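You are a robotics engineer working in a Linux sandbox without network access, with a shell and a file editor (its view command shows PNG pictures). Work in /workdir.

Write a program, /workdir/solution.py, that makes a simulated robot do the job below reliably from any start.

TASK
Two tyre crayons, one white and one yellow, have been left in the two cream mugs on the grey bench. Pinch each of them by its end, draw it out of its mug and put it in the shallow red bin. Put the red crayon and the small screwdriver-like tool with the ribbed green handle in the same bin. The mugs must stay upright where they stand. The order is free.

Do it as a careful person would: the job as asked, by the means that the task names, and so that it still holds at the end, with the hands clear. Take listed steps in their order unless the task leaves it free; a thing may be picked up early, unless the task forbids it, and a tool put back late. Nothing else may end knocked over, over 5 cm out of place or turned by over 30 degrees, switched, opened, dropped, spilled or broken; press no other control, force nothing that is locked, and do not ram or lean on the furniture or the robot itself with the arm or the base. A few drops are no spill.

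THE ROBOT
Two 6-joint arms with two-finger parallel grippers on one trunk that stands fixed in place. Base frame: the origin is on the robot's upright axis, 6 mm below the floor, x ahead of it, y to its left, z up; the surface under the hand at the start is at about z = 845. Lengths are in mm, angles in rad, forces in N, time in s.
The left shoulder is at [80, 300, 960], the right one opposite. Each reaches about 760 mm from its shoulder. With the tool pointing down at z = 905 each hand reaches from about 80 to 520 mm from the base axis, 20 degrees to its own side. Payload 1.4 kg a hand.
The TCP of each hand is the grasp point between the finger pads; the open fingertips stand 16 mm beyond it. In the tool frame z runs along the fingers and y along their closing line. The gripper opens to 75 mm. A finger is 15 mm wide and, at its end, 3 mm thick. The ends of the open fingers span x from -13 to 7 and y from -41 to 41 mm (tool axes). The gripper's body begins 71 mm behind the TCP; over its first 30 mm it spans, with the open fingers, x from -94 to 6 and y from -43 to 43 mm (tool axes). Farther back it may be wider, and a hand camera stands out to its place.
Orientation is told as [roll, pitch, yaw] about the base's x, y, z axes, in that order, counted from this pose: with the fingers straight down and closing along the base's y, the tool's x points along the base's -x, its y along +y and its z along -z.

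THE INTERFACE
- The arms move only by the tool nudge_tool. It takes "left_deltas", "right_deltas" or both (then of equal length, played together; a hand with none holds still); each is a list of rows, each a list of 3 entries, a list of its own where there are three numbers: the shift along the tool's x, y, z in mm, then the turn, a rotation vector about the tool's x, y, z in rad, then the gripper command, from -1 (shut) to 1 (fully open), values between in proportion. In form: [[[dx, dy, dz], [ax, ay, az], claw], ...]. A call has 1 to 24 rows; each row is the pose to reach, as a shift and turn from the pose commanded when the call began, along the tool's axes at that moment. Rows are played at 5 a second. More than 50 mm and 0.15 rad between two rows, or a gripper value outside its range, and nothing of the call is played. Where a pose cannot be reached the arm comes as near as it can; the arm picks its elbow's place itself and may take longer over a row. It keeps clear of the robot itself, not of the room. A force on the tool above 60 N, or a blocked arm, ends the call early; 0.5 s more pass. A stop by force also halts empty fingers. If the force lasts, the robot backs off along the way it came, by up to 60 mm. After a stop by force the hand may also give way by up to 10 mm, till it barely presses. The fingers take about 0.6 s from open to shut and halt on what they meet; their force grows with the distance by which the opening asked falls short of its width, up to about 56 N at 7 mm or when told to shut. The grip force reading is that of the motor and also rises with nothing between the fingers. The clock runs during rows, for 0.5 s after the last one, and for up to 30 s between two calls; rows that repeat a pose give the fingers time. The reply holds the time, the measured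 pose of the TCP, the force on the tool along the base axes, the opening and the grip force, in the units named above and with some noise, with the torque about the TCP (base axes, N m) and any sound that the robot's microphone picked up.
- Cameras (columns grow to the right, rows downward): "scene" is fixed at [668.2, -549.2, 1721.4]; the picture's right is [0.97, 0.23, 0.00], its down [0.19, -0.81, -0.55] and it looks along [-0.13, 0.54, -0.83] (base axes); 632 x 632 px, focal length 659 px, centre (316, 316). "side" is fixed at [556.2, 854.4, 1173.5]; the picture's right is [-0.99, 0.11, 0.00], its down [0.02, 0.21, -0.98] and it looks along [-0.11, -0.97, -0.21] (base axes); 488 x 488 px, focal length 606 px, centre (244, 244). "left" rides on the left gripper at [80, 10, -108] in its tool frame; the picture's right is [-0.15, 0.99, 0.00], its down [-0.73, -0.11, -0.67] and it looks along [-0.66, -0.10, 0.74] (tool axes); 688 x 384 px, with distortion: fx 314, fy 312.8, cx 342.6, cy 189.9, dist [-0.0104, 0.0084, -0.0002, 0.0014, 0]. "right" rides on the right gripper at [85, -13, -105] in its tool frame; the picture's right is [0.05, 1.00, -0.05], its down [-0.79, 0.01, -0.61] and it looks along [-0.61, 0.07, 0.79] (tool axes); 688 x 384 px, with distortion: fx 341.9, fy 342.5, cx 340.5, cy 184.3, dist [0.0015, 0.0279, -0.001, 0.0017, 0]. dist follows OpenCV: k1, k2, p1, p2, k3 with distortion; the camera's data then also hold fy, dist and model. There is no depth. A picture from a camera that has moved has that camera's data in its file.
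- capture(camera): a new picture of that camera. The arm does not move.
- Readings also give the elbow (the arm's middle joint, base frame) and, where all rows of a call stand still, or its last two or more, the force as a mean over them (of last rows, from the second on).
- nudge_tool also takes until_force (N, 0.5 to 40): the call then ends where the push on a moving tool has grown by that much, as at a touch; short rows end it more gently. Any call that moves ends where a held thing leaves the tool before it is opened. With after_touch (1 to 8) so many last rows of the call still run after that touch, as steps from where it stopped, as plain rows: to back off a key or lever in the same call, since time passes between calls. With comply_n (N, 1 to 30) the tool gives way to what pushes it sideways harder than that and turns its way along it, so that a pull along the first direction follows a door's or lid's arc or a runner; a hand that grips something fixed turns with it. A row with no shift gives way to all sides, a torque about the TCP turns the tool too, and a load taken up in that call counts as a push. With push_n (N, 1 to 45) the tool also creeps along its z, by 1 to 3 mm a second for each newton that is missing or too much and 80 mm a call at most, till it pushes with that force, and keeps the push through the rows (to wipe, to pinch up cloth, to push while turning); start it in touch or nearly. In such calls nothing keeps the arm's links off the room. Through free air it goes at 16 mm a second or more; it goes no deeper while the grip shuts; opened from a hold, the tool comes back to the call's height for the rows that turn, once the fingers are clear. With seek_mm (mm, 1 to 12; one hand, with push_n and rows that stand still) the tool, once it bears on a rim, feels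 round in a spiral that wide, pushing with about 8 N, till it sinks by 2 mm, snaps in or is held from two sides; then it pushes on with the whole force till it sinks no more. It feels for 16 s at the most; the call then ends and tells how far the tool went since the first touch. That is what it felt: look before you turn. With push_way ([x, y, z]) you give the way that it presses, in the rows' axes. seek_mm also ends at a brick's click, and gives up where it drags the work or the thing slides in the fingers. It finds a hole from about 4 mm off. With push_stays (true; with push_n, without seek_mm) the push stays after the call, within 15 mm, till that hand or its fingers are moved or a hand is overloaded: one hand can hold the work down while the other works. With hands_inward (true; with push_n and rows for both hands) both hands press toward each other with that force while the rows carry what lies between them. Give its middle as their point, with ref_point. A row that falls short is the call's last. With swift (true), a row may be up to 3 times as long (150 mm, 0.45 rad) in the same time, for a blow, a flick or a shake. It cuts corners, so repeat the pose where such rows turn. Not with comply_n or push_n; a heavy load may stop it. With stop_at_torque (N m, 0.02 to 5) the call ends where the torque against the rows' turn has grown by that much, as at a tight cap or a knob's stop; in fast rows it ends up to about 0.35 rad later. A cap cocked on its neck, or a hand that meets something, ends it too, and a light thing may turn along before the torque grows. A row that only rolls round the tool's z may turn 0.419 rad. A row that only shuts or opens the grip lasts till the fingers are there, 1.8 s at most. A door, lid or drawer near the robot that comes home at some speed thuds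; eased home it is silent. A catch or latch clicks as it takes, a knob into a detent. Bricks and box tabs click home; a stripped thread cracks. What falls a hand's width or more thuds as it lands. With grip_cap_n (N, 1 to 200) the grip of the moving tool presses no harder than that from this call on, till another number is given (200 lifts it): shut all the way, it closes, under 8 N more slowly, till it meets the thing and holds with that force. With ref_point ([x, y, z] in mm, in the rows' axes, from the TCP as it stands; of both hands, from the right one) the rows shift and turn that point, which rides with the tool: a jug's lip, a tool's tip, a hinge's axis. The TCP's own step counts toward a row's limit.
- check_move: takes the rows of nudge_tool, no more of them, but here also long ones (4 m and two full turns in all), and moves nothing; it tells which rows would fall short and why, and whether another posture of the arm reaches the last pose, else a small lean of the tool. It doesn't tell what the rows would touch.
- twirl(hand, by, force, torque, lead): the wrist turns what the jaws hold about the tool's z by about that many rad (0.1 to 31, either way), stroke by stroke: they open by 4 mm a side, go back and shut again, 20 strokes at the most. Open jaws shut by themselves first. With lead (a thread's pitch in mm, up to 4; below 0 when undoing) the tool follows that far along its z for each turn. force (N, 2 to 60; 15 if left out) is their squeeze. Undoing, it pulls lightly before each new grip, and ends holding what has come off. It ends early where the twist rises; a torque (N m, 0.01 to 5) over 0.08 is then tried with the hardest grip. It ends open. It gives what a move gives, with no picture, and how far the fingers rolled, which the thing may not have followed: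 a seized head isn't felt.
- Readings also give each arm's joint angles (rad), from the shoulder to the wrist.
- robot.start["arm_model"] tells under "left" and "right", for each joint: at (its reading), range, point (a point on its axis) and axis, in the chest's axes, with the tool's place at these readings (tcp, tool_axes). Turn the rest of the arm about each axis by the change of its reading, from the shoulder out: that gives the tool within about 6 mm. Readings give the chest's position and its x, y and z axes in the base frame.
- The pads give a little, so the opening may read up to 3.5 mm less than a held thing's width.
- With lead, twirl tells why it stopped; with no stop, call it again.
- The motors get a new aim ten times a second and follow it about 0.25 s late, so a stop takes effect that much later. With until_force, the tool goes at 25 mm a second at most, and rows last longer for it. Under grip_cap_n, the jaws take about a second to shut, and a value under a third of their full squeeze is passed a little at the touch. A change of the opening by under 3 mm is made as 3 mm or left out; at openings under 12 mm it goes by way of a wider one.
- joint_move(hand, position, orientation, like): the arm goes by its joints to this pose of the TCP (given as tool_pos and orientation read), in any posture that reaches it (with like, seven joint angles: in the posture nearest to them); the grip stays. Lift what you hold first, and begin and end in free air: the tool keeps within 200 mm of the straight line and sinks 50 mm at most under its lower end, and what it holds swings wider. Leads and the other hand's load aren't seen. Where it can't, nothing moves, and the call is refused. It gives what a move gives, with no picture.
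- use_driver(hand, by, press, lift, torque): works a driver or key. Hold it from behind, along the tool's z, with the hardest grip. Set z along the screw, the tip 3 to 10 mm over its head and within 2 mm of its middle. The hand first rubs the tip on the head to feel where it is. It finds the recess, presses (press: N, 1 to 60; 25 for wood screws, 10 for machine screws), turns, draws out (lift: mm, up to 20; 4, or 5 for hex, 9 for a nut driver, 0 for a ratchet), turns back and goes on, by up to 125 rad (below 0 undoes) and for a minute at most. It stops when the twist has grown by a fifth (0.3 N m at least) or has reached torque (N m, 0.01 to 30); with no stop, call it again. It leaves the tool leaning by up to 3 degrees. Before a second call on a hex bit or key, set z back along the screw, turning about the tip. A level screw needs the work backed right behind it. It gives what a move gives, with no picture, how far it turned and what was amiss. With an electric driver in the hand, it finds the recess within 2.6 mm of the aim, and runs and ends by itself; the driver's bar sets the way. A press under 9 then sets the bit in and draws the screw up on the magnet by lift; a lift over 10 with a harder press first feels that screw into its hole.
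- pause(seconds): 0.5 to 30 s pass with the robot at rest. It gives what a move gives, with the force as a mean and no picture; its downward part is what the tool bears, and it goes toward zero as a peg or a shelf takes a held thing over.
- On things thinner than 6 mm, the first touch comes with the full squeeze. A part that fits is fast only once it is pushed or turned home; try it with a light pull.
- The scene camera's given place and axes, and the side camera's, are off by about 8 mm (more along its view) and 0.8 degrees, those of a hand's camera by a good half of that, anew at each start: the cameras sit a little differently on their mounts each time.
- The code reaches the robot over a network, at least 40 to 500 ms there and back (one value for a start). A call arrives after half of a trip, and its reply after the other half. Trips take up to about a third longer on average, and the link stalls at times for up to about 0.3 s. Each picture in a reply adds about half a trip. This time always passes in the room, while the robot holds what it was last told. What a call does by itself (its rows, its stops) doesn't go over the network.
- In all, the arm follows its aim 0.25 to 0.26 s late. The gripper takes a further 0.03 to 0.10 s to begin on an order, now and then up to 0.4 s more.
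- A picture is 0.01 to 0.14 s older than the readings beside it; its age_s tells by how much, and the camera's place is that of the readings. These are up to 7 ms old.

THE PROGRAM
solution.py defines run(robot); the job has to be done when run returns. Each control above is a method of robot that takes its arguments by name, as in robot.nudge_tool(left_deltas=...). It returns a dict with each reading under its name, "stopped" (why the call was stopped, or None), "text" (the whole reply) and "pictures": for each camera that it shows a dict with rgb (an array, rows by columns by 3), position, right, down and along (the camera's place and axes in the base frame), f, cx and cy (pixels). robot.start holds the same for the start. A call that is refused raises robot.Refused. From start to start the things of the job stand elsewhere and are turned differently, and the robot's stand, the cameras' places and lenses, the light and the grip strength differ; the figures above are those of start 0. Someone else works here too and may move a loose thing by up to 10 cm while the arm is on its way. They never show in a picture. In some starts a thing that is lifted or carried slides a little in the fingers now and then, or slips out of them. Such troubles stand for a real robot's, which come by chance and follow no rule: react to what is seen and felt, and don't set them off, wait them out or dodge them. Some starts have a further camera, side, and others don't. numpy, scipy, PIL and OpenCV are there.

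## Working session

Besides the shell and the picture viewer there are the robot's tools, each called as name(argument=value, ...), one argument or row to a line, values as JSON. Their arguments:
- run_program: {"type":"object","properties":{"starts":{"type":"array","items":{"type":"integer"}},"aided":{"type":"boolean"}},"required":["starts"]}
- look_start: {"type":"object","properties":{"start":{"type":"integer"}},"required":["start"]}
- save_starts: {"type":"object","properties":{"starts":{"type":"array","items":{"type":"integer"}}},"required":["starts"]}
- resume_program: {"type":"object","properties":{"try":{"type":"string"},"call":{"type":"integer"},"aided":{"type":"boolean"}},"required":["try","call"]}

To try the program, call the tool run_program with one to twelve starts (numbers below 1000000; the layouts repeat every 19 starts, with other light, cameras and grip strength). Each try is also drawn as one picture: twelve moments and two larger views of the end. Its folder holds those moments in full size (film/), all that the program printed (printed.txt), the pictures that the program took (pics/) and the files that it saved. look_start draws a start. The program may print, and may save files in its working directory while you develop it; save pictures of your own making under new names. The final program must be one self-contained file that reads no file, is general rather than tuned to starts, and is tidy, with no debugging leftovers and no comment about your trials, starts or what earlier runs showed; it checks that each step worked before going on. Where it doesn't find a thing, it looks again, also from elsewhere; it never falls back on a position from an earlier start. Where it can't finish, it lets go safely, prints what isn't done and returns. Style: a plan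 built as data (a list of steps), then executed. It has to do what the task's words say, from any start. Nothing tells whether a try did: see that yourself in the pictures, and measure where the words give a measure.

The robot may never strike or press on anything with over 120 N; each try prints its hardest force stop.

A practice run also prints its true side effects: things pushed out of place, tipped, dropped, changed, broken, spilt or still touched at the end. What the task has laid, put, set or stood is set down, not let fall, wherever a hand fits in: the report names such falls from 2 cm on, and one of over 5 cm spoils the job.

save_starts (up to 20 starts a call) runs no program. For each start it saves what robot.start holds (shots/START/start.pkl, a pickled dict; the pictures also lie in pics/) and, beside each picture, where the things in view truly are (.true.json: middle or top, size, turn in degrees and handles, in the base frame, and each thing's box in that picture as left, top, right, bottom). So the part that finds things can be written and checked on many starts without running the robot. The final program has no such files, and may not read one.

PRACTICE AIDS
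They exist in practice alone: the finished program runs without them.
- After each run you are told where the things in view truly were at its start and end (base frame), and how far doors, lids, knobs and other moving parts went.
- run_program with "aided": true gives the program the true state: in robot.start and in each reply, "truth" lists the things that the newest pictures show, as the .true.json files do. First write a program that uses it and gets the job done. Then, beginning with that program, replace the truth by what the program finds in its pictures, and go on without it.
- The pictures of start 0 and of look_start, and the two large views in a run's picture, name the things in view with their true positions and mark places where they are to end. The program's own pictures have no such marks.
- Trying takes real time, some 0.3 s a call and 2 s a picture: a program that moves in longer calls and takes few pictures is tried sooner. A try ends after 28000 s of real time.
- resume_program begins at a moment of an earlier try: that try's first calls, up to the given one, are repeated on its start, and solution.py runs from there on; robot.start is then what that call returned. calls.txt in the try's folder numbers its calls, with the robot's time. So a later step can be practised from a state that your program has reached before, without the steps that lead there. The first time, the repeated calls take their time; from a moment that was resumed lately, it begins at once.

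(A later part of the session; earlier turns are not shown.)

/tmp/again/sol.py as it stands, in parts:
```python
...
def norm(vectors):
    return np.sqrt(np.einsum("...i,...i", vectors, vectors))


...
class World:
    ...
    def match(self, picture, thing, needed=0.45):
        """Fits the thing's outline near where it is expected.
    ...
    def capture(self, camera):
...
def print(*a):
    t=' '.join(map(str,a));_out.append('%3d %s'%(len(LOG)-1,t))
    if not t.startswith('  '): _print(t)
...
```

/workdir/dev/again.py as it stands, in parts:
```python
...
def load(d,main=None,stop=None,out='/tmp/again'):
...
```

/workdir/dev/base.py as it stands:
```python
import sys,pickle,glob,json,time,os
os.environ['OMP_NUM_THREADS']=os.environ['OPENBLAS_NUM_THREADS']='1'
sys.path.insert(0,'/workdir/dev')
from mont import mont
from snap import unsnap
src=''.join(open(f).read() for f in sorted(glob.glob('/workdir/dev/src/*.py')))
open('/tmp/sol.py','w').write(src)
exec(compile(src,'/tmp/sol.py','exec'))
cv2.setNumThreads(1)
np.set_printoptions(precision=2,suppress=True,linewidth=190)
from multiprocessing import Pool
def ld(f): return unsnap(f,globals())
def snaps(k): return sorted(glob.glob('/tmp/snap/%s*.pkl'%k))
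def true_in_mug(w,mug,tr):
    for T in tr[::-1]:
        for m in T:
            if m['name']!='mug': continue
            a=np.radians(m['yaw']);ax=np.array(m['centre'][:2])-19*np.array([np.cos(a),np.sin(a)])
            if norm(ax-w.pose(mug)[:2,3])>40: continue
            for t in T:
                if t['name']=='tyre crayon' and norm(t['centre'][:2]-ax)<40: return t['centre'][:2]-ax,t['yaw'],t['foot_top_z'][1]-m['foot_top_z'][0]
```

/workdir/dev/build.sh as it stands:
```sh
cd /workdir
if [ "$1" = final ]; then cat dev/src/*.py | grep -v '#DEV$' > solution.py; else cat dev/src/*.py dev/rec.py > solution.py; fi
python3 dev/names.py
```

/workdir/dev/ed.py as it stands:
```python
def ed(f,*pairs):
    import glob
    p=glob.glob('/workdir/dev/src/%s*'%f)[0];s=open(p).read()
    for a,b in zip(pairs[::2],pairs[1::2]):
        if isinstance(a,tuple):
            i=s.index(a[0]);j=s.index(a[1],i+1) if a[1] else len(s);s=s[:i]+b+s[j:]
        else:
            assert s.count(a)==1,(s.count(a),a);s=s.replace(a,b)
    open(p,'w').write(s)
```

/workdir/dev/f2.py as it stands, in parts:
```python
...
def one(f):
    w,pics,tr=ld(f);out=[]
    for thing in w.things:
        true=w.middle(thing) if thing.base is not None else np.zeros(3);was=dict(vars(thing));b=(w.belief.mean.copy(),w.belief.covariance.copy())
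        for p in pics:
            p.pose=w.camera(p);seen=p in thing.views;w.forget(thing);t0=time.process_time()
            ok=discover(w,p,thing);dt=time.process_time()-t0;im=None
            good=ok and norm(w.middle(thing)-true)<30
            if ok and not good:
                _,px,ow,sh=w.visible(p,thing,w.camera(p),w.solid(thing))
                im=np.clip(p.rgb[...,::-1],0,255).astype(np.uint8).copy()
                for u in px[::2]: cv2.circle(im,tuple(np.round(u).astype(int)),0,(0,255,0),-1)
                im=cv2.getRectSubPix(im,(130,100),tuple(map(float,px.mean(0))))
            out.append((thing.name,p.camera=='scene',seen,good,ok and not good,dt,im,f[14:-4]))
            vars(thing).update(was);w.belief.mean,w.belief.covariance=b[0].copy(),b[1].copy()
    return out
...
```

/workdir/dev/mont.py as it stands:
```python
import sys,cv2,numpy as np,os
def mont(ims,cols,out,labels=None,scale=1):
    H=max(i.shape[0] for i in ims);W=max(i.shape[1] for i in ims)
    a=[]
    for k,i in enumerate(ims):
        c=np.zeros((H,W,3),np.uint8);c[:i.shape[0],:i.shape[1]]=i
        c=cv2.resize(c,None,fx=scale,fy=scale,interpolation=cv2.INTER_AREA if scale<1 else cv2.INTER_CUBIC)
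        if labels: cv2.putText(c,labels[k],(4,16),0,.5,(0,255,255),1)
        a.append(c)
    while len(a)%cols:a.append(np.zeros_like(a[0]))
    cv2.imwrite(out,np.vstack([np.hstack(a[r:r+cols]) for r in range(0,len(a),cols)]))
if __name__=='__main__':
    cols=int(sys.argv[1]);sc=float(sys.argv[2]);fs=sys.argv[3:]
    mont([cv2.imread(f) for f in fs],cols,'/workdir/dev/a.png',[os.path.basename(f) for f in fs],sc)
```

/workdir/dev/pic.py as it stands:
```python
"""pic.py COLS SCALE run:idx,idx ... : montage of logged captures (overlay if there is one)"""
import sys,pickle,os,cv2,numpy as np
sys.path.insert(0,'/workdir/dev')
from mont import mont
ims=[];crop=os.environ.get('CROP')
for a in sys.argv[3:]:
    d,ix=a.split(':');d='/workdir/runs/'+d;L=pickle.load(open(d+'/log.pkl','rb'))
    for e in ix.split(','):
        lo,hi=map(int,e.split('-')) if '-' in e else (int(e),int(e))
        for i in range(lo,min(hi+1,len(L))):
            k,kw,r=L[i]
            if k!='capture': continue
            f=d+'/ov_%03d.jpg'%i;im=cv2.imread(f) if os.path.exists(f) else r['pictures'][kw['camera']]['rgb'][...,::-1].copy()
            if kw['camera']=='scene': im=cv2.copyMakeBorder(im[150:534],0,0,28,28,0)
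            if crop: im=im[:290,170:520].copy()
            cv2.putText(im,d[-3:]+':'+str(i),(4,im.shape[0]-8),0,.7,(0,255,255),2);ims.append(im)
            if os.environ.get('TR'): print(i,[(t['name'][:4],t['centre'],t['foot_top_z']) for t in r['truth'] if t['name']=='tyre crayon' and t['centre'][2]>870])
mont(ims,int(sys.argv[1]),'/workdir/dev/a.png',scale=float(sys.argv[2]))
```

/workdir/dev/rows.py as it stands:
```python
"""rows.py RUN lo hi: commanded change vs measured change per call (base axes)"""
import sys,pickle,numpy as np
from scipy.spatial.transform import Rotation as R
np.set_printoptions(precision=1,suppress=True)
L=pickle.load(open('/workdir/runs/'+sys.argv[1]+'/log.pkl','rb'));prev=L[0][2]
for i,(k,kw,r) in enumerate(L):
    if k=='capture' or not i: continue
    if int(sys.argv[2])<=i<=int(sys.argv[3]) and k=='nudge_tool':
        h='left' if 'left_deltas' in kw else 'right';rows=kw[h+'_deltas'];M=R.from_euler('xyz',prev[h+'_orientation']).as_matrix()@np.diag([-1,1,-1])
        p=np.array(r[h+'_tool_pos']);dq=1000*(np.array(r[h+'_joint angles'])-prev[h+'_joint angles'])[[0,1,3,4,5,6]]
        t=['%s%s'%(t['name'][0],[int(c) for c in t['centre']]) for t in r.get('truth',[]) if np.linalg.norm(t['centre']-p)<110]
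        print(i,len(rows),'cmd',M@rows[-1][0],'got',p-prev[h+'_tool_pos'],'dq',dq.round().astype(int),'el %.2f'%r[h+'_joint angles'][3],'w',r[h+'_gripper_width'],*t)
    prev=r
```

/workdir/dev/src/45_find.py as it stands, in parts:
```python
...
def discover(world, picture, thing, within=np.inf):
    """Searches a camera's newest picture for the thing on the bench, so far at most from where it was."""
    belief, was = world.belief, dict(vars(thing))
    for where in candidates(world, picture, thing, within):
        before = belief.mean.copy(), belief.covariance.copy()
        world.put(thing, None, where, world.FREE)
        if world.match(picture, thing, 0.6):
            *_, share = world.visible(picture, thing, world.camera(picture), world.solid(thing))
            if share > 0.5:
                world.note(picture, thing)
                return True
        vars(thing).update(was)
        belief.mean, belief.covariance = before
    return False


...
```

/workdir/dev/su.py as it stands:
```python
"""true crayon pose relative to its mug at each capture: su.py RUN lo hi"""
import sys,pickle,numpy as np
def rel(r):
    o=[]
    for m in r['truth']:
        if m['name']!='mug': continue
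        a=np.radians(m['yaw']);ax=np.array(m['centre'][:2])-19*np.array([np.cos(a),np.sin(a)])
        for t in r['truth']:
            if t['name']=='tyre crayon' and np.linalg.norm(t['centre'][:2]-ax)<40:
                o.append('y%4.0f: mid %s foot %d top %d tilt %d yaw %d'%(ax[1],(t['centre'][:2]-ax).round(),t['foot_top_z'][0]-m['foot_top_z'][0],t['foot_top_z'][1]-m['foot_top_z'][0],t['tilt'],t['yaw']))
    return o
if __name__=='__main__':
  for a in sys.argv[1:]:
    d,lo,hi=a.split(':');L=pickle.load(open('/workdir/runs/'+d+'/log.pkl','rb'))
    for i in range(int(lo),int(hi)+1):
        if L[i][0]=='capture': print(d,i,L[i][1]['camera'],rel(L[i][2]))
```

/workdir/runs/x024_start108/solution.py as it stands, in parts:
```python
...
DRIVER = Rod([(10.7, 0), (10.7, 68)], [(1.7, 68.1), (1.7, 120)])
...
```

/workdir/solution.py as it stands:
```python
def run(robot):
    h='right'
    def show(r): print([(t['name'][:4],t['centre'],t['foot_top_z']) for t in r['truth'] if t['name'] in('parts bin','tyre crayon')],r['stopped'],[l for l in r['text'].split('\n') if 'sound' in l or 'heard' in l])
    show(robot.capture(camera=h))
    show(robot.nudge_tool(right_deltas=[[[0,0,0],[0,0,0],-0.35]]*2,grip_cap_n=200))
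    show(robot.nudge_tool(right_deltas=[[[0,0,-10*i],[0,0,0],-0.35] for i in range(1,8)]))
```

```bash
cd /workdir/dev; sed -i 's/dt,im,f\[14:-4\]))/dt,im,f[14:-4],w.last[0],w.visible(p,thing,w.camera(p),w.solid(thing))[3] if ok else 0))/' f2.py; cat >> f2.py <<'E'
for name in sorted({r[0] for r in R}):
    A=np.array([r[8:] for r in R if r[0]==name and r[3]])
    print(name.ljust(14),np.percentile(np.c_[A,A.prod(1)],[0,5,15,30,50],axis=0).T.round(2).tolist() if len(A) else '','false',np.round([r[8:] for r in R if r[0]==name and r[4]],2).tolist(), 'scene min',min([round(r[8]*r[9],2) for r in R if r[0]==name and r[3] and r[1]],default=0))
E
python3 f2.py | tail -7
```

```text
green tool     [[0.63, 0.73, 0.81, 0.86, 0.9], [0.51, 0.67, 0.86, 0.99, 1.0], [0.51, 0.61, 0.72, 0.78, 0.87]] false [] scene min 0.77
left mug       [[0.82, 0.84, 0.88, 0.92, 0.95], [0.63, 0.82, 0.96, 1.0, 1.0], [0.58, 0.78, 0.84, 0.89, 0.94]] false [] scene min 0.94
red bin        [[0.75, 0.8, 0.89, 0.94, 0.97], [0.54, 0.62, 0.74, 0.86, 0.93], [0.44, 0.58, 0.7, 0.8, 0.88]] false [[0.72, 0.81], [0.67, 0.85], [0.6, 0.96]] scene min 0.77
red crayon     [[0.83, 0.88, 0.94, 0.98, 1.0], [0.6, 0.71, 0.85, 1.0, 1.0], [0.6, 0.66, 0.83, 0.91, 1.0]] false [[0.7, 1.0]] scene min 0.77
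right mug      [[0.72, 0.8, 0.86, 0.9, 0.93], [0.68, 0.8, 0.88, 1.0, 1.0], [0.66, 0.72, 0.78, 0.85, 0.9]] false [] scene min 0.7
white crayon    false [] scene min 0
yellow crayon   false [[1.0, 0.56], [0.82, 0.52], [0.92, 0.52]] scene min 0
```

```bash
cd /workdir/dev; python3 - <<'E'
from ed import ed
ed('45','world.match(picture, thing, 0.6)','world.match(picture, thing, 0.6 if thing.shape is DRIVER else 0.73)','if share > 0.5:','if share > 0.6:')
E
cd ..; sh dev/build.sh; G='pinch|in mug|width|!!!|^[ 0-9]+[a-z_]+:' python3 dev/tr.py 026_start126 | cut -c1-150 | sed -n 4,32p; G='pinch|width|!!!|^[ 0-9]+[a-z_]+:' python3 dev/tr.py 026_start117 | tail -7 | cut -c1-150
```

```text
1747 lines
78 width 14.6
90 in mug yellow crayon merit 57 lean 32 foot r 24 4
90 pinch yellow crayon right cost 45 cover 0 tilt 68 bank 27 [116 1 1.5 11.41 0 0 4.03 0.42]
106 stand_up: the right arm was stopped: stopped in row 2 (right hand): the held thing left the tool; the commanded pose is now the measured one
110 !!! mug moved [1 3 0]
116 in mug yellow crayon merit 42 lean 33 foot r 25 3
116 pinch yellow crayon right cost 48 cover 0 tilt 43 bank -27 [116 1.07 0.96 8.77 0 0.07 4.04 0.44]
135 stand_up: the right arm was stopped: stopped in row 2 (right hand): the held thing left the tool; the commanded pose is now the measured one
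140 !!! mug moved [3 4 0]
146 in mug yellow crayon merit 53 lean 35 foot r 28 4
146 pinch yellow crayon right cost 64 cover 0 tilt 40 bank -26 [116 0.89 0.96 9.42 0.01 0.11 3.93 0.49]
166 width 6.6 expected 9.0
168 stand_up: the right arm was stopped: stopped in row 3 (right hand): the held thing left the tool; the commanded pose is now the measured one
173 !!! mug moved [4 4 0]
179 in mug yellow crayon merit 50 lean 35 foot r 28 4
179 pinch yellow crayon right cost 59 cover 0 tilt 42 bank -23 [115.97 0.95 0.99 9.46 0.03 0.16 4.13 0.51]
199 stand_up: the right arm was stopped: stopped in row 2 (right hand): the held thing left the tool; the commanded pose is now the measured one
204 !!! mug moved [2 2 0]
210 in mug yellow crayon merit 51 lean 35 foot r 29 4
210 pinch yellow crayon right cost 69 cover 0 tilt 70 bank 23 [116 0.91 1.59 9.52 0.04 0 4.38 0.46]
225 width 6.3 expected 9.7
237 width 6.1
248 in mug yellow crayon merit 68 lean 35 foot r 29 4
248 pinch yellow crayon right cost 25 cover 12 tilt 51 bank -5 [88 -0.16 1.48 11.87 0 0 8.1 0.02]
264 width 15.8 expected 16.2
284 pinch green tool right cost 0 cover 18 tilt 15 bank -1 [37.89 -0.02 1.31 7.99 0 0 -9 12 ]
295 width 21.1 expected 21.4
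307 width 21.4
313 pinch red crayon left cost 4 cover 13 tilt 0 bank 0 [54.45 -0 1.57 9.57 0 0 3.98 12 ]
263 pinch green tool right cost 1 cover 13 tilt 12 bank 0 [36.03 0 1.78 8.35 0 0 -9 12 ]
274 width 21.1 expected 21.4
291 pinch red crayon left cost 7 cover 11 tilt 12 bank -0 [56.66 0 1.37 10.8 0 0 6.68 1.77]
302 width 0.0 expected 16.2
303 grasp: the fingers did not close on the red crayon
306 pinch red crayon left cost 18 cover 9 tilt 39 bank -0 [55.46 0 0.88 13.63 0 0 7.54 0.86]
319 width 16.1 expected 16.2
```

```bash
cd /workdir; for r in "105 106" "134 135" "165 168" "198 199" "224 226"; do python3 dev/rows.py 026_start126 $r | cut -c1-50,78-200; done; cat > solution.py <<'E'
import numpy as np
from scipy.spatial.transform import Rotation
GAP,CAP=4,6
def run(robot):
    h=max(('left','right'),key=lambda h:robot.start[h+'_tool_pos'][0]);p=np.array(robot.start[h+'_tool_pos'])
    R=Rotation.from_euler('xyz',robot.start[h+'_orientation']).as_matrix()@np.diag([-1.,1,-1])
    def show(r): print(np.subtract(r[h+'_tool_pos'],p).round(),r[h+'_gripper_width'],r[h+'_finger_force'],[(t['name'][:3],[int(v) for v in t['centre']],t['tilt']) for t in r['truth'] if t['name'] in('mug','tyre crayon') and np.linalg.norm(t['centre']-p)<130],r['stopped'] and r['stopped'][:50])
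    robot.capture(camera=h);g=2*GAP/75-1
    show(robot.nudge_tool(**{h+'_deltas':[[[0,0,0],[0,0,0],g]]*2},grip_cap_n=CAP))
    show(robot.nudge_tool(**{h+'_deltas':[[(R.T@np.array([0,3,2.5])*i).tolist(),[0,0,0],g] for i in range(1,13)]}))
E
```

```text
105 2 cmd [ 0.  0. -0.] got [ 2.4 -1.5  4.9] dq [- 0.0 t[667, -242, 906] m[654, -247, 894]
134 2 cmd [-0.  0.  0.] got [ 2.6 -1.2  6.2] dq [ 1.29 w 0.0 t[672, -239, 906] m[657, -243, 894]
165 1 cmd [-0.3 -1.4 -0.1] got [ 0.2 -1.   0.2] dq0 w 18.0 t[672, -239, 906] m[657, -243, 894]
166 2 cmd [-0. -0.  0.] got [ 2.2 -0.4  2. ] dq [ 1.20 w 6.6 t[674, -237, 906] m[659, -241, 894]
167 12 cmd [ 2.5  8.4 15.2] got [0.9 0.9 4.1] dq [ 1.19 w 0.0 t[675, -235, 906] m[661, -239, 894]
198 2 cmd [ 0. -0.  0.] got [ 2.4 -1.9  7.7] dq [ 1.13 w 0.0 t[677, -233, 906] m[663, -237, 894]
225 2 cmd [ 0.  0. -0.] got [ 2.6 -0.3  2.6] dq [ 1.26 w 6.3 t[674, -232, 907] m[662, -237, 894]
226 15 cmd [ 7.9 11.8 17.7] got [5.5 9.6 8.2] dq [59] el 1.10 w 6.1 t[677, -232, 912] m[662, -237, 894]
```

resume_program(
  try="026_start126",
  call=105,
  aided=true,
)

```text
start 126: the program ran to its end; ended at 210 s after 3 calls; force stops 0; side effects: none; picture: runs/030_start126/film.png
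truly, at the start (base frame, mm): tyre crayon middle [486.0, 258.0, 855.0], turned 136.0 degrees; parts bin middle [635.0, -70.0, 870.0], turned 149.0 degrees; tyre crayon middle [676.0, 200.0, 911.0], turned -6.0 degrees; valve core driver middle [406.0, -235.0, 858.0], turned -104.0 degrees; tyre crayon middle [666.0, -247.0, 906.0], turned -94.0 degrees; mug middle [667.0, 180.0, 894.0], turned -80.0 degrees; mug middle [653.0, -250.0, 894.0], turned -153.0 degrees; funnel middle [537.0, -562.0, 909.0], turned 99.0 degrees; brake disc middle [684.0, 470.0, 870.0], turned -57.0 degrees; oil filter middle [789.0, -318.0, 893.0], turned -111.0 degrees; oil filter middle [776.0, 157.0, 893.0], turned -117.0 degrees
truly, at the end (base frame, mm): tyre crayon middle [486.0, 258.0, 855.0], turned 136.0 degrees; parts bin middle [635.0, -69.0, 870.0], turned 149.0 degrees; tyre crayon middle [626.0, -76.0, 857.0], turned 1.0 degrees; valve core driver middle [406.0, -235.0, 858.0], turned -104.0 degrees; tyre crayon middle [667.0, -242.0, 906.0], turned -105.0 degrees; mug middle [667.0, 180.0, 894.0], turned -80.0 degrees; mug middle [654.0, -247.0, 894.0], turned -151.0 degrees; oil filter middle [789.0, -318.0, 893.0], turned -111.0 degrees; oil filter middle [839.0, -183.0, 893.0], turned -139.0 degrees; oil filter middle [836.0, -79.0, 893.0], turned -70.0 degrees; oil can middle [820.0, -488.0, 940.0], turned -52.0 degrees; oil filter middle [846.0, 32.0, 893.0], turned -80.0 degrees; funnel middle [537.0, -562.0, 909.0], turned 99.0 degrees; motor oil bottle middle [735.0, -631.0, 958.0], turned 114.0 degrees; lid middle [735.0, -631.0, 1062.0], turned 114.0 degrees; oil filter middle [776.0, 157.0, 893.0], turned -117.0 degrees
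[1. 0. 1.] 4.1 0.1 [('tyr', [667, -242, 906], 119), ('mug', [654, -247, 894], 0)] None
[-1. 34. 25.] 4.1 0.2 [('tyr', [667, -242, 906], 119), ('mug', [654, -247, 894], 0)] None
```

resume_program(
  try="026_start126",
  call=134,
  aided=true,
)

```text
start 126: the program ran to its end; ended at 287 s after 3 calls; force stops 0; side effects: none; picture: runs/031_start126/film.png
truly, at the start (base frame, mm): tyre crayon middle [486.0, 258.0, 855.0], turned 136.0 degrees; parts bin middle [635.0, -70.0, 870.0], turned 149.0 degrees; tyre crayon middle [676.0, 200.0, 911.0], turned -6.0 degrees; valve core driver middle [406.0, -235.0, 858.0], turned -104.0 degrees; tyre crayon middle [666.0, -247.0, 906.0], turned -94.0 degrees; mug middle [667.0, 180.0, 894.0], turned -80.0 degrees; mug middle [653.0, -250.0, 894.0], turned -153.0 degrees; funnel middle [537.0, -562.0, 909.0], turned 99.0 degrees; brake disc middle [684.0, 470.0, 870.0], turned -57.0 degrees; oil filter middle [789.0, -318.0, 893.0], turned -111.0 degrees; oil filter middle [776.0, 157.0, 893.0], turned -117.0 degrees
truly, at the end (base frame, mm): tyre crayon middle [486.0, 258.0, 855.0], turned 136.0 degrees; parts bin middle [635.0, -69.0, 870.0], turned 149.0 degrees; tyre crayon middle [626.0, -76.0, 857.0], turned 1.0 degrees; valve core driver middle [406.0, -235.0, 858.0], turned -104.0 degrees; tyre crayon middle [672.0, -239.0, 906.0], turned -104.0 degrees; mug middle [667.0, 180.0, 894.0], turned -80.0 degrees; mug middle [657.0, -243.0, 894.0], turned -151.0 degrees; oil filter middle [789.0, -318.0, 893.0], turned -111.0 degrees; oil filter middle [839.0, -183.0, 893.0], turned -139.0 degrees; oil filter middle [836.0, -79.0, 893.0], turned -70.0 degrees; oil can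 middle [820.0, -488.0, 940.0], turned -52.0 degrees; oil filter middle [846.0, 32.0, 893.0], turned -80.0 degrees; funnel middle [537.0, -562.0, 909.0], turned 99.0 degrees; motor oil bottle middle [735.0, -631.0, 958.0], turned 114.0 degrees; lid middle [735.0, -631.0, 1062.0], turned 114.0 degrees; oil filter middle [776.0, 157.0, 893.0], turned -117.0 degrees
[ 0. -0.  1.] 4.1 0.1 [('tyr', [672, -239, 906], 115), ('mug', [657, -243, 894], 0)] None
[ 0. 34. 34.] 4.1 0.0 [('tyr', [672, -239, 906], 115), ('mug', [657, -243, 894], 0)] None
```

```bash
cd /workdir; sh dev/build.sh; python3 dev/rows.py 026_start126 91 106 | cut -c1-52,78-200;  python3 dev/rows.py 026_start126 121 135 | cut -c1-52,78-200; python3 dev/tr.py 026_start126 90 135 | grep watch | cut -c1-120; python3 - <<'E'
import pickle
L=pickle.load(open('/workdir/runs/026_start126/log.pkl','rb'))
ix=[]
for j in (105,134,166,198,225):
    c=[i for i in range(j) if L[i][0]=='capture'][-3:];ix+=[c[0],c[2]]
import os;os.system('CROP=1 python3 dev/pic.py 4 0.9 026_start126:'+','.join(map(str,ix)))
E
```

```text
1747 lines
91 15 cmd [-22.6  -4.4  18.1] got [-20.1  -2.4   6.3 951] el 1.10 w 18.4
93 16 cmd [ 23.3 -26.7 -39.3] got [ 23.6 -22.7 -29.8   26  -94] el 1.63 w 18.4 t[666, -247, 906] m[653, -250, 894]
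95 1 cmd [-1.1 -2.2  1.6] got [-0.6 -2.3  0.2] dq [- w 18.4 t[666, -247, 906] m[653, -250, 894]
96 5 cmd [ 11.3  -0.6 -14.1] got [  6.5  -2.5 -13.3] -5] el 1.62 w 18.4 t[666, -247, 906] m[653, -250, 894]
98 1 cmd [2.4 0.5 4. ] got [3.3 0.2 4.6] dq [ -4   0 w 18.4 t[666, -247, 906] m[653, -250, 894]
99 5 cmd [ 2.9 -1.2 -8.8] got [ 2.9 -1.1 -7.2] dq [ l 1.61 w 18.4 t[666, -247, 906] m[653, -250, 894]
101 1 cmd [1.2 0.3 1.4] got [2.1 0.5 2.7] dq [ 0  1 .4 t[666, -247, 906] m[653, -250, 894]
102 1 cmd [-0.7 -0.2 -1.3] got [0.1 0.1 0.3] dq [0 0t[666, -247, 906] m[653, -250, 894]
103 1 cmd [-0.8 -0.3 -1.6] got [-0.1  0.3 -1.4] dq [.4 t[666, -247, 906] m[653, -250, 894]
105 2 cmd [ 0.  0. -0.] got [ 2.4 -1.5  4.9] dq [-2  0.0 t[667, -242, 906] m[654, -247, 894]
122 1 cmd [ 1.  -2.8  1.4] got [ 1.4 -4.2  1.3] dq [1 w 18.0 t[667, -242, 906] m[654, -247, 894]
123 6 cmd [  5.3   8.1 -11.5] got [  4.3   5.  -14.6  13] el 1.31 w 18.0 t[667, -242, 906] m[654, -247, 894]
125 1 cmd [1.3 3.1 2.1] got [1.7 3.2 1.8] dq [ 5  3 .0 t[667, -242, 906] m[654, -247, 894]
126 5 cmd [ 0.9  1.9 -9.5] got [ 1.2  2.9 -7.5] dq [el 1.30 w 18.0 t[667, -242, 906] m[654, -247, 894]
128 1 cmd [ 1.1 -1.2  1.3] got [ 0.1 -0.3 -0.2] dq [.0 t[667, -242, 906] m[654, -247, 894]
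129 1 cmd [ 1.  -0.9  1.4] got [ 1.3 -2.2  2. ] dq [el 1.30 w 18.0 t[667, -242, 906] m[654, -247, 894]
130 1 cmd [-0.1  1.2 -0.6] got [0.  1.7 0. ] dq [ 3  18.0 t[667, -242, 906] m[654, -247, 894]
132 1 cmd [ 0.2 -0.3 -0.9] got [ 0.3 -0.4  0.1] dq [0 w 18.0 t[667, -242, 906] m[654, -247, 894]
133 1 cmd [-0.   0.1 -1. ] got [ 0.4 -0.1 -0.4] dq [0 w 18.0 t[667, -242, 906] m[654, -247, 894]
134 2 cmd [-0.  0.  0.] got [ 2.6 -1.2  6.2] dq [  01.29 w 0.0 t[672, -239, 906] m[657, -243, 894]
92 watch yellow crayon {right m: 0.93, yellow : 0.86} [-1 -1.1 -0.1]
94 watch yellow crayon {right m: 0.85} [-1.6 -3.3 0.3]
97 watch yellow crayon {right m: 0.87} [-1.5 -3.7 0.4]
100 watch yellow crayon {right m: 0.87} [-1.3 -3.8 0.5]
104 watch yellow crayon {right m: 0.87} [-1.2 -3.4 0.5]
119 watch yellow crayon {red bin: 1.0, right m: 0.92, yellow : 0.58} [ 0 -0 0]
121 watch yellow crayon {red bin: 0.88, right m: 0.95, yellow : 0.5} [ 1.1 -0.7 -0.1]
124 watch yellow crayon {right m: 0.91, yellow : 0.5} [ 0.7 0.3 -0.1]
127 watch yellow crayon {red bin: 1.0, right m: 0.88, yellow : 0.0} [ 0.8 0.3 -0.1]
131 watch yellow crayon {right m: 0.88, yellow : 0.0} [ 1.4 0.4 -0 ]
```

View /workdir/dev/a.png

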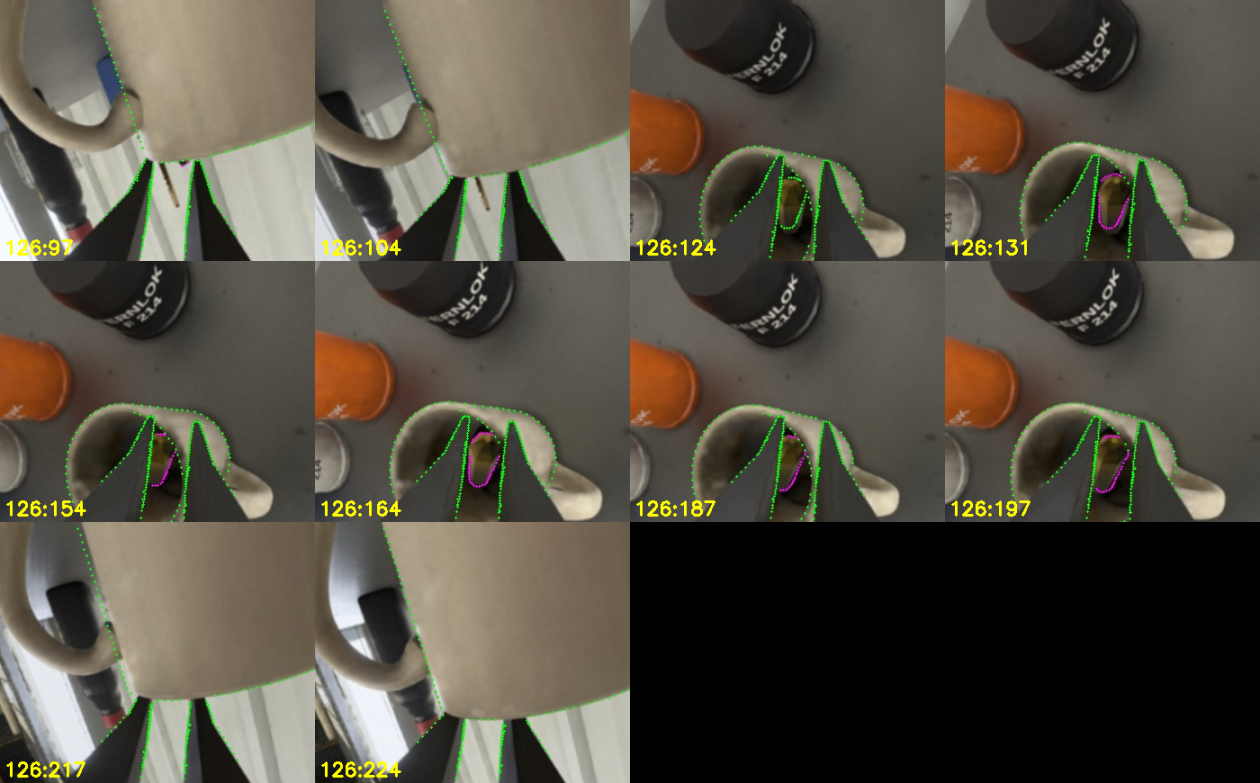

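run_program(
  starts=[133,135,136,137,141,144,145,146,147,152],
  aided=true,
)

```text
start 133: the program ran to its end; ended at 474 s after 266 calls; force stops 0; side effects: tyre crayon was let fall 2 cm into its place; picture: runs/032_start133/film.png
truly, at the start (base frame, mm): tyre crayon middle [516.0, 230.0, 854.0], turned -119.0 degrees; parts bin middle [660.0, 54.0, 870.0], turned -5.0 degrees; tyre crayon middle [593.0, 195.0, 910.0], turned 82.0 degrees; valve core driver middle [716.0, -286.0, 856.0], turned -143.0 degrees; tyre crayon middle [698.0, -120.0, 909.0], turned -87.0 degrees; mug middle [612.0, 189.0, 893.0], turned 10.0 degrees; mug middle [677.0, -110.0, 893.0], turned -160.0 degrees; funnel middle [407.0, -516.0, 908.0], turned 63.0 degrees; brake disc middle [542.0, 530.0, 868.0], turned -106.0 degrees; motor oil bottle middle [657.0, -576.0, 957.0], turned 102.0 degrees; oil filter middle [786.0, 210.0, 892.0], turned -91.0 degrees; lid middle [657.0, -576.0, 1061.0], turned 102.0 degrees
truly, at the end (base frame, mm): tyre crayon middle [671.0, 78.0, 861.0], turned 176.0 degrees; parts bin middle [658.0, 55.0, 870.0], turned -4.0 degrees; tyre crayon middle [677.0, 41.0, 856.0], turned -162.0 degrees; valve core driver middle [644.0, 97.0, 863.0], turned 176.0 degrees; tyre crayon middle [620.0, 52.0, 866.0], turned -60.0 degrees; mug middle [612.0, 189.0, 893.0], turned 10.0 degrees; mug middle [678.0, -111.0, 893.0], turned -161.0 degrees; funnel middle [407.0, -516.0, 908.0], turned 63.0 degrees; brake disc middle [542.0, 530.0, 868.0], turned -106.0 degrees
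lift: the right arm was stopped: stopped in row 8 (right hand): the held thing left the tool; the commanded pose is now the measured one

start 135: the program ran to its end; ended at 373 s after 225 calls; force stops 0; side effects: none; picture: runs/032_start135/film.png
truly, at the start (base frame, mm): tyre crayon middle [521.0, 208.0, 841.0], turned -174.0 degrees; parts bin middle [670.0, -19.0, 856.0], turned -82.0 degrees; tyre crayon middle [493.0, 75.0, 897.0], turned 18.0 degrees; valve core driver middle [399.0, -269.0, 843.0], turned 179.0 degrees; tyre crayon middle [601.0, -243.0, 891.0], turned 114.0 degrees; mug middle [494.0, 54.0, 880.0], turned -52.0 degrees; mug middle [615.0, -234.0, 880.0], turned 49.0 degrees; funnel middle [410.0, -560.0, 895.0], turned 142.0 degrees; motor oil bottle middle [567.0, -560.0, 944.0], turned 71.0 degrees; brake disc middle [647.0, 536.0, 855.0], turned -75.0 degrees; oil can middle [708.0, -476.0, 925.0], turned -141.0 degrees; lid middle [567.0, -560.0, 1048.0], turned 71.0 degrees; oil filter middle [818.0, -311.0, 879.0], turned -47.0 degrees; oil filter middle [815.0, 226.0, 879.0], turned -132.0 degrees; shop rag middle [430.0, -736.0, 834.0], its own corners [[546.0, -801.0, 833.0], [546.0, -798.0, 835.0], [308.0, -777.0, 835.0], [307.0, -779.0, 833.0]], 51% lying open; oil filter middle [830.0, -208.0, 879.0], turned -140.0 degrees
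truly, at the end (base frame, mm): tyre crayon middle [693.0, -20.0, 842.0], turned 96.0 degrees; parts bin middle [670.0, -20.0, 856.0], turned -84.0 degrees; tyre crayon middle [710.0, -16.0, 842.0], turned -84.0 degrees; valve core driver middle [652.0, -24.0, 845.0], turned 101.0 degrees; tyre crayon middle [632.0, -19.0, 842.0], turned -88.0 degrees; mug middle [494.0, 54.0, 880.0], turned -52.0 degrees; mug middle [615.0, -234.0, 880.0], turned 49.0 degrees; funnel middle [410.0, -560.0, 895.0], turned 142.0 degrees; lid middle [567.0, -560.0, 1048.0], turned 71.0 degrees; motor oil bottle middle [567.0, -560.0, 944.0], turned 71.0 degrees

start 136: the program ran to its end; ended at 399 s after 258 calls; force stops 0; side effects: none; picture: runs/032_start136/film.png
truly, at the start (base frame, mm): tyre crayon middle [542.0, 252.0, 851.0], turned -133.0 degrees; parts bin middle [465.0, 38.0, 867.0], turned 99.0 degrees; tyre crayon middle [649.0, 158.0, 906.0], turned -176.0 degrees; valve core driver middle [548.0, -351.0, 853.0], turned -6.0 degrees; tyre crayon middle [470.0, -160.0, 906.0], turned 125.0 degrees; mug middle [665.0, 143.0, 890.0], turned -86.0 degrees; mug middle [492.0, -158.0, 890.0], turned 52.0 degrees; funnel middle [415.0, -481.0, 905.0], turned 69.0 degrees; brake disc middle [580.0, 520.0, 865.0], turned -47.0 degrees; motor oil bottle middle [605.0, -515.0, 954.0], turned 36.0 degrees; lid middle [605.0, -515.0, 1058.0], turned 36.0 degrees; oil filter middle [775.0, -167.0, 889.0], turned -133.0 degrees; shop rag middle [452.0, -706.0, 844.0], its own corners [[568.0, -773.0, 843.0], [567.0, -771.0, 845.0], [330.0, -746.0, 845.0], [328.0, -748.0, 843.0]], 51% lying open; oil can middle [798.0, -466.0, 935.0], turned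 -128.0 degrees; oil filter middle [827.0, -303.0, 889.0], turned -95.0 degrees
truly, at the end (base frame, mm): tyre crayon middle [466.0, 60.0, 853.0], turned -112.0 degrees; parts bin middle [465.0, 38.0, 867.0], turned 99.0 degrees; tyre crayon middle [467.0, 18.0, 853.0], turned 68.0 degrees; valve core driver middle [498.0, 37.0, 855.0], turned 87.0 degrees; tyre crayon middle [428.0, 43.0, 853.0], turned -84.0 degrees; mug middle [665.0, 143.0, 890.0], turned -86.0 degrees; mug middle [492.0, -158.0, 890.0], turned 52.0 degrees; funnel middle [415.0, -481.0, 905.0], turned 69.0 degrees; lid middle [605.0, -515.0, 1058.0], turned 36.0 degrees; motor oil bottle middle [605.0, -515.0, 954.0], turned 36.0 degrees; brake disc middle [580.0, 520.0, 865.0], turned -47.0 degrees
grasp: the red crayon has moved

start 137: the program ran to its end; ended at 404 s after 248 calls; force stops 0; side effects: tyre crayon was let fall 2 cm into its place; picture: runs/032_start137/film.png
truly, at the start (base frame, mm): tyre crayon middle [509.0, 271.0, 842.0], turned 174.0 degrees; parts bin middle [577.0, 0.0, 857.0], turned -178.0 degrees; tyre crayon middle [468.0, 203.0, 893.0], turned -170.0 degrees; valve core driver middle [484.0, -241.0, 844.0], turned -155.0 degrees; tyre crayon middle [646.0, -169.0, 892.0], turned 27.0 degrees; mug middle [468.0, 191.0, 881.0], turned -102.0 degrees; mug middle [644.0, -188.0, 881.0], turned -84.0 degrees; funnel middle [516.0, -507.0, 896.0], turned 65.0 degrees; oil filter middle [733.0, -287.0, 880.0], turned -128.0 degrees; brake disc middle [589.0, 495.0, 856.0], turned -149.0 degrees; motor oil bottle middle [591.0, -614.0, 945.0], turned 72.0 degrees; lid middle [591.0, -614.0, 1049.0], turned 72.0 degrees; oil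 filter middle [800.0, -163.0, 880.0], turned -124.0 degrees; oil can middle [732.0, -531.0, 926.0], turned -74.0 degrees
truly, at the end (base frame, mm): tyre crayon middle [570.0, -24.0, 858.0], turned -167.0 degrees; parts bin middle [577.0, 0.0, 857.0], turned -178.0 degrees; tyre crayon middle [603.0, -6.0, 844.0], turned -133.0 degrees; valve core driver middle [573.0, -2.0, 846.0], turned -137.0 degrees; tyre crayon middle [556.0, 8.0, 844.0], turned 43.0 degrees; mug middle [468.0, 191.0, 881.0], turned -102.0 degrees; mug middle [645.0, -187.0, 881.0], turned -84.0 degrees; funnel middle [516.0, -507.0, 896.0], turned 65.0 degrees; brake disc middle [589.0, 495.0, 856.0], turned -149.0 degrees; lid middle [591.0, -614.0, 1049.0], turned 72.0 degrees

start 141: the program ran to its end; ended at 408 s after 251 calls; force stops 0; side effects: none; picture: runs/032_start141/film.png
truly, at the start (base frame, mm): tyre crayon middle [474.0, 255.0, 840.0], turned -128.0 degrees; parts bin middle [571.0, -26.0, 856.0], turned -48.0 degrees; tyre crayon middle [633.0, 197.0, 895.0], turned -58.0 degrees; valve core driver middle [513.0, -356.0, 843.0], turned -36.0 degrees; tyre crayon middle [670.0, -193.0, 895.0], turned 130.0 degrees; mug middle [639.0, 215.0, 879.0], turned 23.0 degrees; mug middle [696.0, -190.0, 879.0], turned 45.0 degrees; brake disc middle [562.0, 517.0, 855.0], turned -101.0 degrees; funnel middle [570.0, -535.0, 894.0], turned 89.0 degrees; oil filter middle [803.0, 300.0, 878.0], turned -136.0 degrees
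truly, at the end (base frame, mm): tyre crayon middle [577.0, -41.0, 847.0], turned 92.0 degrees; parts bin middle [567.0, -31.0, 856.0], turned -48.0 degrees; tyre crayon middle [592.0, -42.0, 842.0], turned 92.0 degrees; valve core driver middle [542.0, -48.0, 845.0], turned -64.0 degrees; tyre crayon middle [560.0, -14.0, 842.0], turned -84.0 degrees; mug middle [639.0, 215.0, 879.0], turned 23.0 degrees; mug middle [696.0, -190.0, 879.0], turned 45.0 degrees; brake disc middle [562.0, 517.0, 855.0], turned -101.0 degrees; funnel middle [570.0, -535.0, 894.0], turned 89.0 degrees

start 144: the program ran to its end; ended at 329 s after 206 calls; force stops 0; side effects: none; picture: runs/032_start144/film.png
truly, at the start (base frame, mm): tyre crayon middle [534.0, 339.0, 840.0], turned -163.0 degrees; parts bin middle [437.0, -8.0, 856.0], turned -175.0 degrees; tyre crayon middle [502.0, 205.0, 896.0], turned -156.0 degrees; valve core driver middle [409.0, -327.0, 843.0], turned 60.0 degrees; tyre crayon middle [463.0, -131.0, 896.0], turned -92.0 degrees; mug middle [491.0, 221.0, 879.0], turned 148.0 degrees; mug middle [458.0, -156.0, 879.0], turned -112.0 degrees; funnel middle [401.0, -481.0, 894.0], turned 83.0 degrees; brake disc middle [613.0, 537.0, 855.0], turned -35.0 degrees; oil filter middle [696.0, -209.0, 878.0], turned -56.0 degrees; oil filter middle [656.0, -67.0, 878.0], turned -38.0 degrees; motor oil bottle middle [656.0, -562.0, 943.0], turned 68.0 degrees; lid middle [656.0, -562.0, 1047.0], turned 68.0 degrees; oil can middle [750.0, -473.0, 925.0], turned -74.0 degrees; shop rag middle [445.0, -721.0, 833.0], its own corners [[563.0, -783.0, 833.0], [563.0, -780.0, 834.0], [324.0, -766.0, 834.0], [323.0, -768.0, 833.0]],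 51% lying open; oil filter middle [649.0, 253.0, 878.0], turned -45.0 degrees
truly, at the end (base frame, mm): tyre crayon middle [438.0, 5.0, 842.0], turned -153.0 degrees; parts bin middle [437.0, -5.0, 856.0], turned -175.0 degrees; tyre crayon middle [424.0, -28.0, 842.0], turned 21.0 degrees; valve core driver middle [431.0, 35.0, 845.0], turned 8.0 degrees; tyre crayon middle [458.0, -46.0, 842.0], turned -175.0 degrees; mug middle [491.0, 221.0, 879.0], turned 148.0 degrees; mug middle [458.0, -156.0, 879.0], turned -112.0 degrees; funnel middle [401.0, -481.0, 894.0], turned 83.0 degrees; oil filter middle [649.0, 253.0, 878.0], turned -45.0 degrees
lay: the green tool has shifted in the fingers

start 145: the program ran to its end; ended at 633 s after 354 calls; force stops 0; side effects: none; picture: runs/032_start145/film.png
truly, at the start (base frame, mm): tyre crayon middle [486.0, 258.0, 855.0], turned 136.0 degrees; parts bin middle [635.0, -70.0, 870.0], turned 149.0 degrees; tyre crayon middle [661.0, 193.0, 906.0], turned -144.0 degrees; valve core driver middle [406.0, -235.0, 858.0], turned -104.0 degrees; tyre crayon middle [671.0, -247.0, 906.0], turned -89.0 degrees; mug middle [667.0, 180.0, 894.0], turned -80.0 degrees; mug middle [653.0, -250.0, 894.0], turned -153.0 degrees; funnel middle [537.0, -562.0, 909.0], turned 99.0 degrees; brake disc middle [684.0, 470.0, 870.0], turned -57.0 degrees; oil filter middle [789.0, -318.0, 893.0], turned -111.0 degrees; oil filter middle [776.0, 157.0, 893.0], turned -117.0 degrees
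truly, at the end (base frame, mm): tyre crayon middle [639.0, -56.0, 870.0], turned 126.0 degrees; parts bin middle [628.0, -80.0, 870.0], turned 136.0 degrees; tyre crayon middle [657.0, -70.0, 857.0], turned 118.0 degrees; valve core driver middle [614.0, -87.0, 860.0], turned -67.0 degrees; tyre crayon middle [637.0, -97.0, 857.0], turned 103.0 degrees; mug middle [667.0, 180.0, 894.0], turned -80.0 degrees; mug middle [653.0, -251.0, 894.0], turned -153.0 degrees; funnel middle [537.0, -562.0, 909.0], turned 99.0 degrees
stand_up: the left mug has moved

start 146: the program ran to its end; ended at 383 s after 239 calls; force stops 0; side effects: none; picture: runs/032_start146/film.png
truly, at the start (base frame, mm): tyre crayon middle [596.0, 317.0, 855.0], turned 79.0 degrees; parts bin middle [599.0, -30.0, 870.0], turned 104.0 degrees; tyre crayon middle [456.0, 238.0, 910.0], turned 124.0 degrees; valve core driver middle [459.0, -260.0, 857.0], turned -63.0 degrees; tyre crayon middle [474.0, -29.0, 911.0], turned 156.0 degrees; mug middle [452.0, 209.0, 894.0], turned -124.0 degrees; mug middle [454.0, -31.0, 894.0], turned 178.0 degrees; funnel middle [439.0, -454.0, 909.0], turned 72.0 degrees; motor oil bottle middle [677.0, -453.0, 958.0], turned 127.0 degrees; lid middle [677.0, -453.0, 1062.0], turned 127.0 degrees; brake disc middle [587.0, 548.0, 869.0], turned -106.0 degrees; shop rag middle [508.0, -672.0, 848.0], its own corners [[629.0, -727.0, 847.0], [628.0, -724.0, 849.0], [390.0, -722.0, 849.0], [388.0, -725.0, 847.0]], 51% lying open; oil filter middle [769.0, -187.0, 893.0], turned -69.0 degrees; oil can middle [804.0, -401.0, 939.0], turned -81.0 degrees
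truly, at the end (base frame, mm): tyre crayon middle [640.0, -26.0, 874.0], turned 93.0 degrees; parts bin middle [609.0, -32.0, 870.0], turned 99.0 degrees; tyre crayon middle [596.0, -43.0, 857.0], turned 78.0 degrees; valve core driver middle [624.0, -34.0, 859.0], turned 104.0 degrees; tyre crayon middle [648.0, -24.0, 857.0], turned -81.0 degrees; mug middle [452.0, 209.0, 894.0], turned -124.0 degrees; mug middle [454.0, -31.0, 894.0], turned 178.0 degrees; funnel middle [439.0, -454.0, 909.0], turned 72.0 degrees; lid middle [677.0, -453.0, 1062.0], turned 127.0 degrees; motor oil bottle middle [677.0, -453.0, 958.0], turned 127.0 degrees; brake disc middle [587.0, 548.0, 869.0], turned -106.0 degrees

start 147: the program ran to its end; ended at 452 s after 267 calls; force stops 0; side effects: none; picture: runs/032_start147/film.png
truly, at the start (base frame, mm): tyre crayon middle [596.0, 336.0, 857.0], turned 102.0 degrees; parts bin middle [591.0, -17.0, 873.0], turned 128.0 degrees; tyre crayon middle [544.0, 175.0, 913.0], turned 159.0 degrees; valve core driver middle [438.0, -251.0, 860.0], turned 169.0 degrees; tyre crayon middle [691.0, -214.0, 913.0], turned -152.0 degrees; mug middle [559.0, 190.0, 896.0], turned 82.0 degrees; mug middle [668.0, -220.0, 896.0], turned -174.0 degrees; funnel middle [544.0, -534.0, 911.0], turned 58.0 degrees; motor oil bottle middle [704.0, -507.0, 960.0], turned 143.0 degrees; brake disc middle [638.0, 596.0, 872.0], turned -49.0 degrees; lid middle [704.0, -507.0, 1064.0], turned 143.0 degrees; oil filter middle [831.0, -216.0, 895.0], turned -100.0 degrees
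truly, at the end (base frame, mm): tyre crayon middle [615.0, -15.0, 864.0], turned -58.0 degrees; parts bin middle [592.0, -17.0, 873.0], turned 128.0 degrees; tyre crayon middle [593.0, -37.0, 859.0], turned 95.0 degrees; valve core driver middle [625.0, 5.0, 862.0], turned 128.0 degrees; tyre crayon middle [568.0, -13.0, 859.0], turned -76.0 degrees; mug middle [559.0, 190.0, 896.0], turned 82.0 degrees; mug middle [668.0, -220.0, 896.0], turned -174.0 degrees; funnel middle [544.0, -534.0, 911.0], turned 58.0 degrees
grasp: the left mug is not to be seen where it was
lift: the right arm was stopped: stopped in row 9 (right hand): the held thing left the tool; the commanded pose is now the measured one
lay: the right arm was stopped: stopped in row 10 (right hand): the held thing left the tool; the commanded pose is now the measured one
lift: the left arm was stopped: stopped in row 9 (left hand): the held thing left the tool; the commanded pose is now the measured one

start 152: the program ran to its end; ended at 524 s after 282 calls; force stops 0; side effects: none; picture: runs/032_start152/film.png
truly, at the start (base frame, mm): tyre crayon middle [516.0, 230.0, 854.0], turned -119.0 degrees; parts bin middle [660.0, 54.0, 870.0], turned -5.0 degrees; tyre crayon middle [591.0, 172.0, 909.0], turned -95.0 degrees; valve core driver middle [716.0, -286.0, 856.0], turned -143.0 degrees; tyre crayon middle [692.0, -118.0, 909.0], turned -94.0 degrees; mug middle [612.0, 189.0, 893.0], turned 10.0 degrees; mug middle [677.0, -110.0, 893.0], turned -160.0 degrees; funnel middle [407.0, -516.0, 908.0], turned 63.0 degrees; brake disc middle [542.0, 530.0, 868.0], turned -106.0 degrees; motor oil bottle middle [657.0, -576.0, 957.0], turned 102.0 degrees;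 oil filter middle [786.0, 210.0, 892.0], turned -91.0 degrees; lid middle [657.0, -576.0, 1061.0], turned 102.0 degrees
truly, at the end (base frame, mm): tyre crayon middle [660.0, 83.0, 857.0], turned 174.0 degrees; parts bin middle [665.0, 59.0, 870.0], turned -2.0 degrees; tyre crayon middle [689.0, 41.0, 856.0], turned -148.0 degrees; valve core driver middle [669.0, 100.0, 859.0], turned 178.0 degrees; tyre crayon middle [643.0, 54.0, 865.0], turned -30.0 degrees; mug middle [612.0, 188.0, 893.0], turned 11.0 degrees; mug middle [677.0, -110.0, 893.0], turned -160.0 degrees; funnel middle [407.0, -516.0, 908.0], turned 63.0 degrees; brake disc middle [542.0, 530.0, 868.0], turned -106.0 degrees
```

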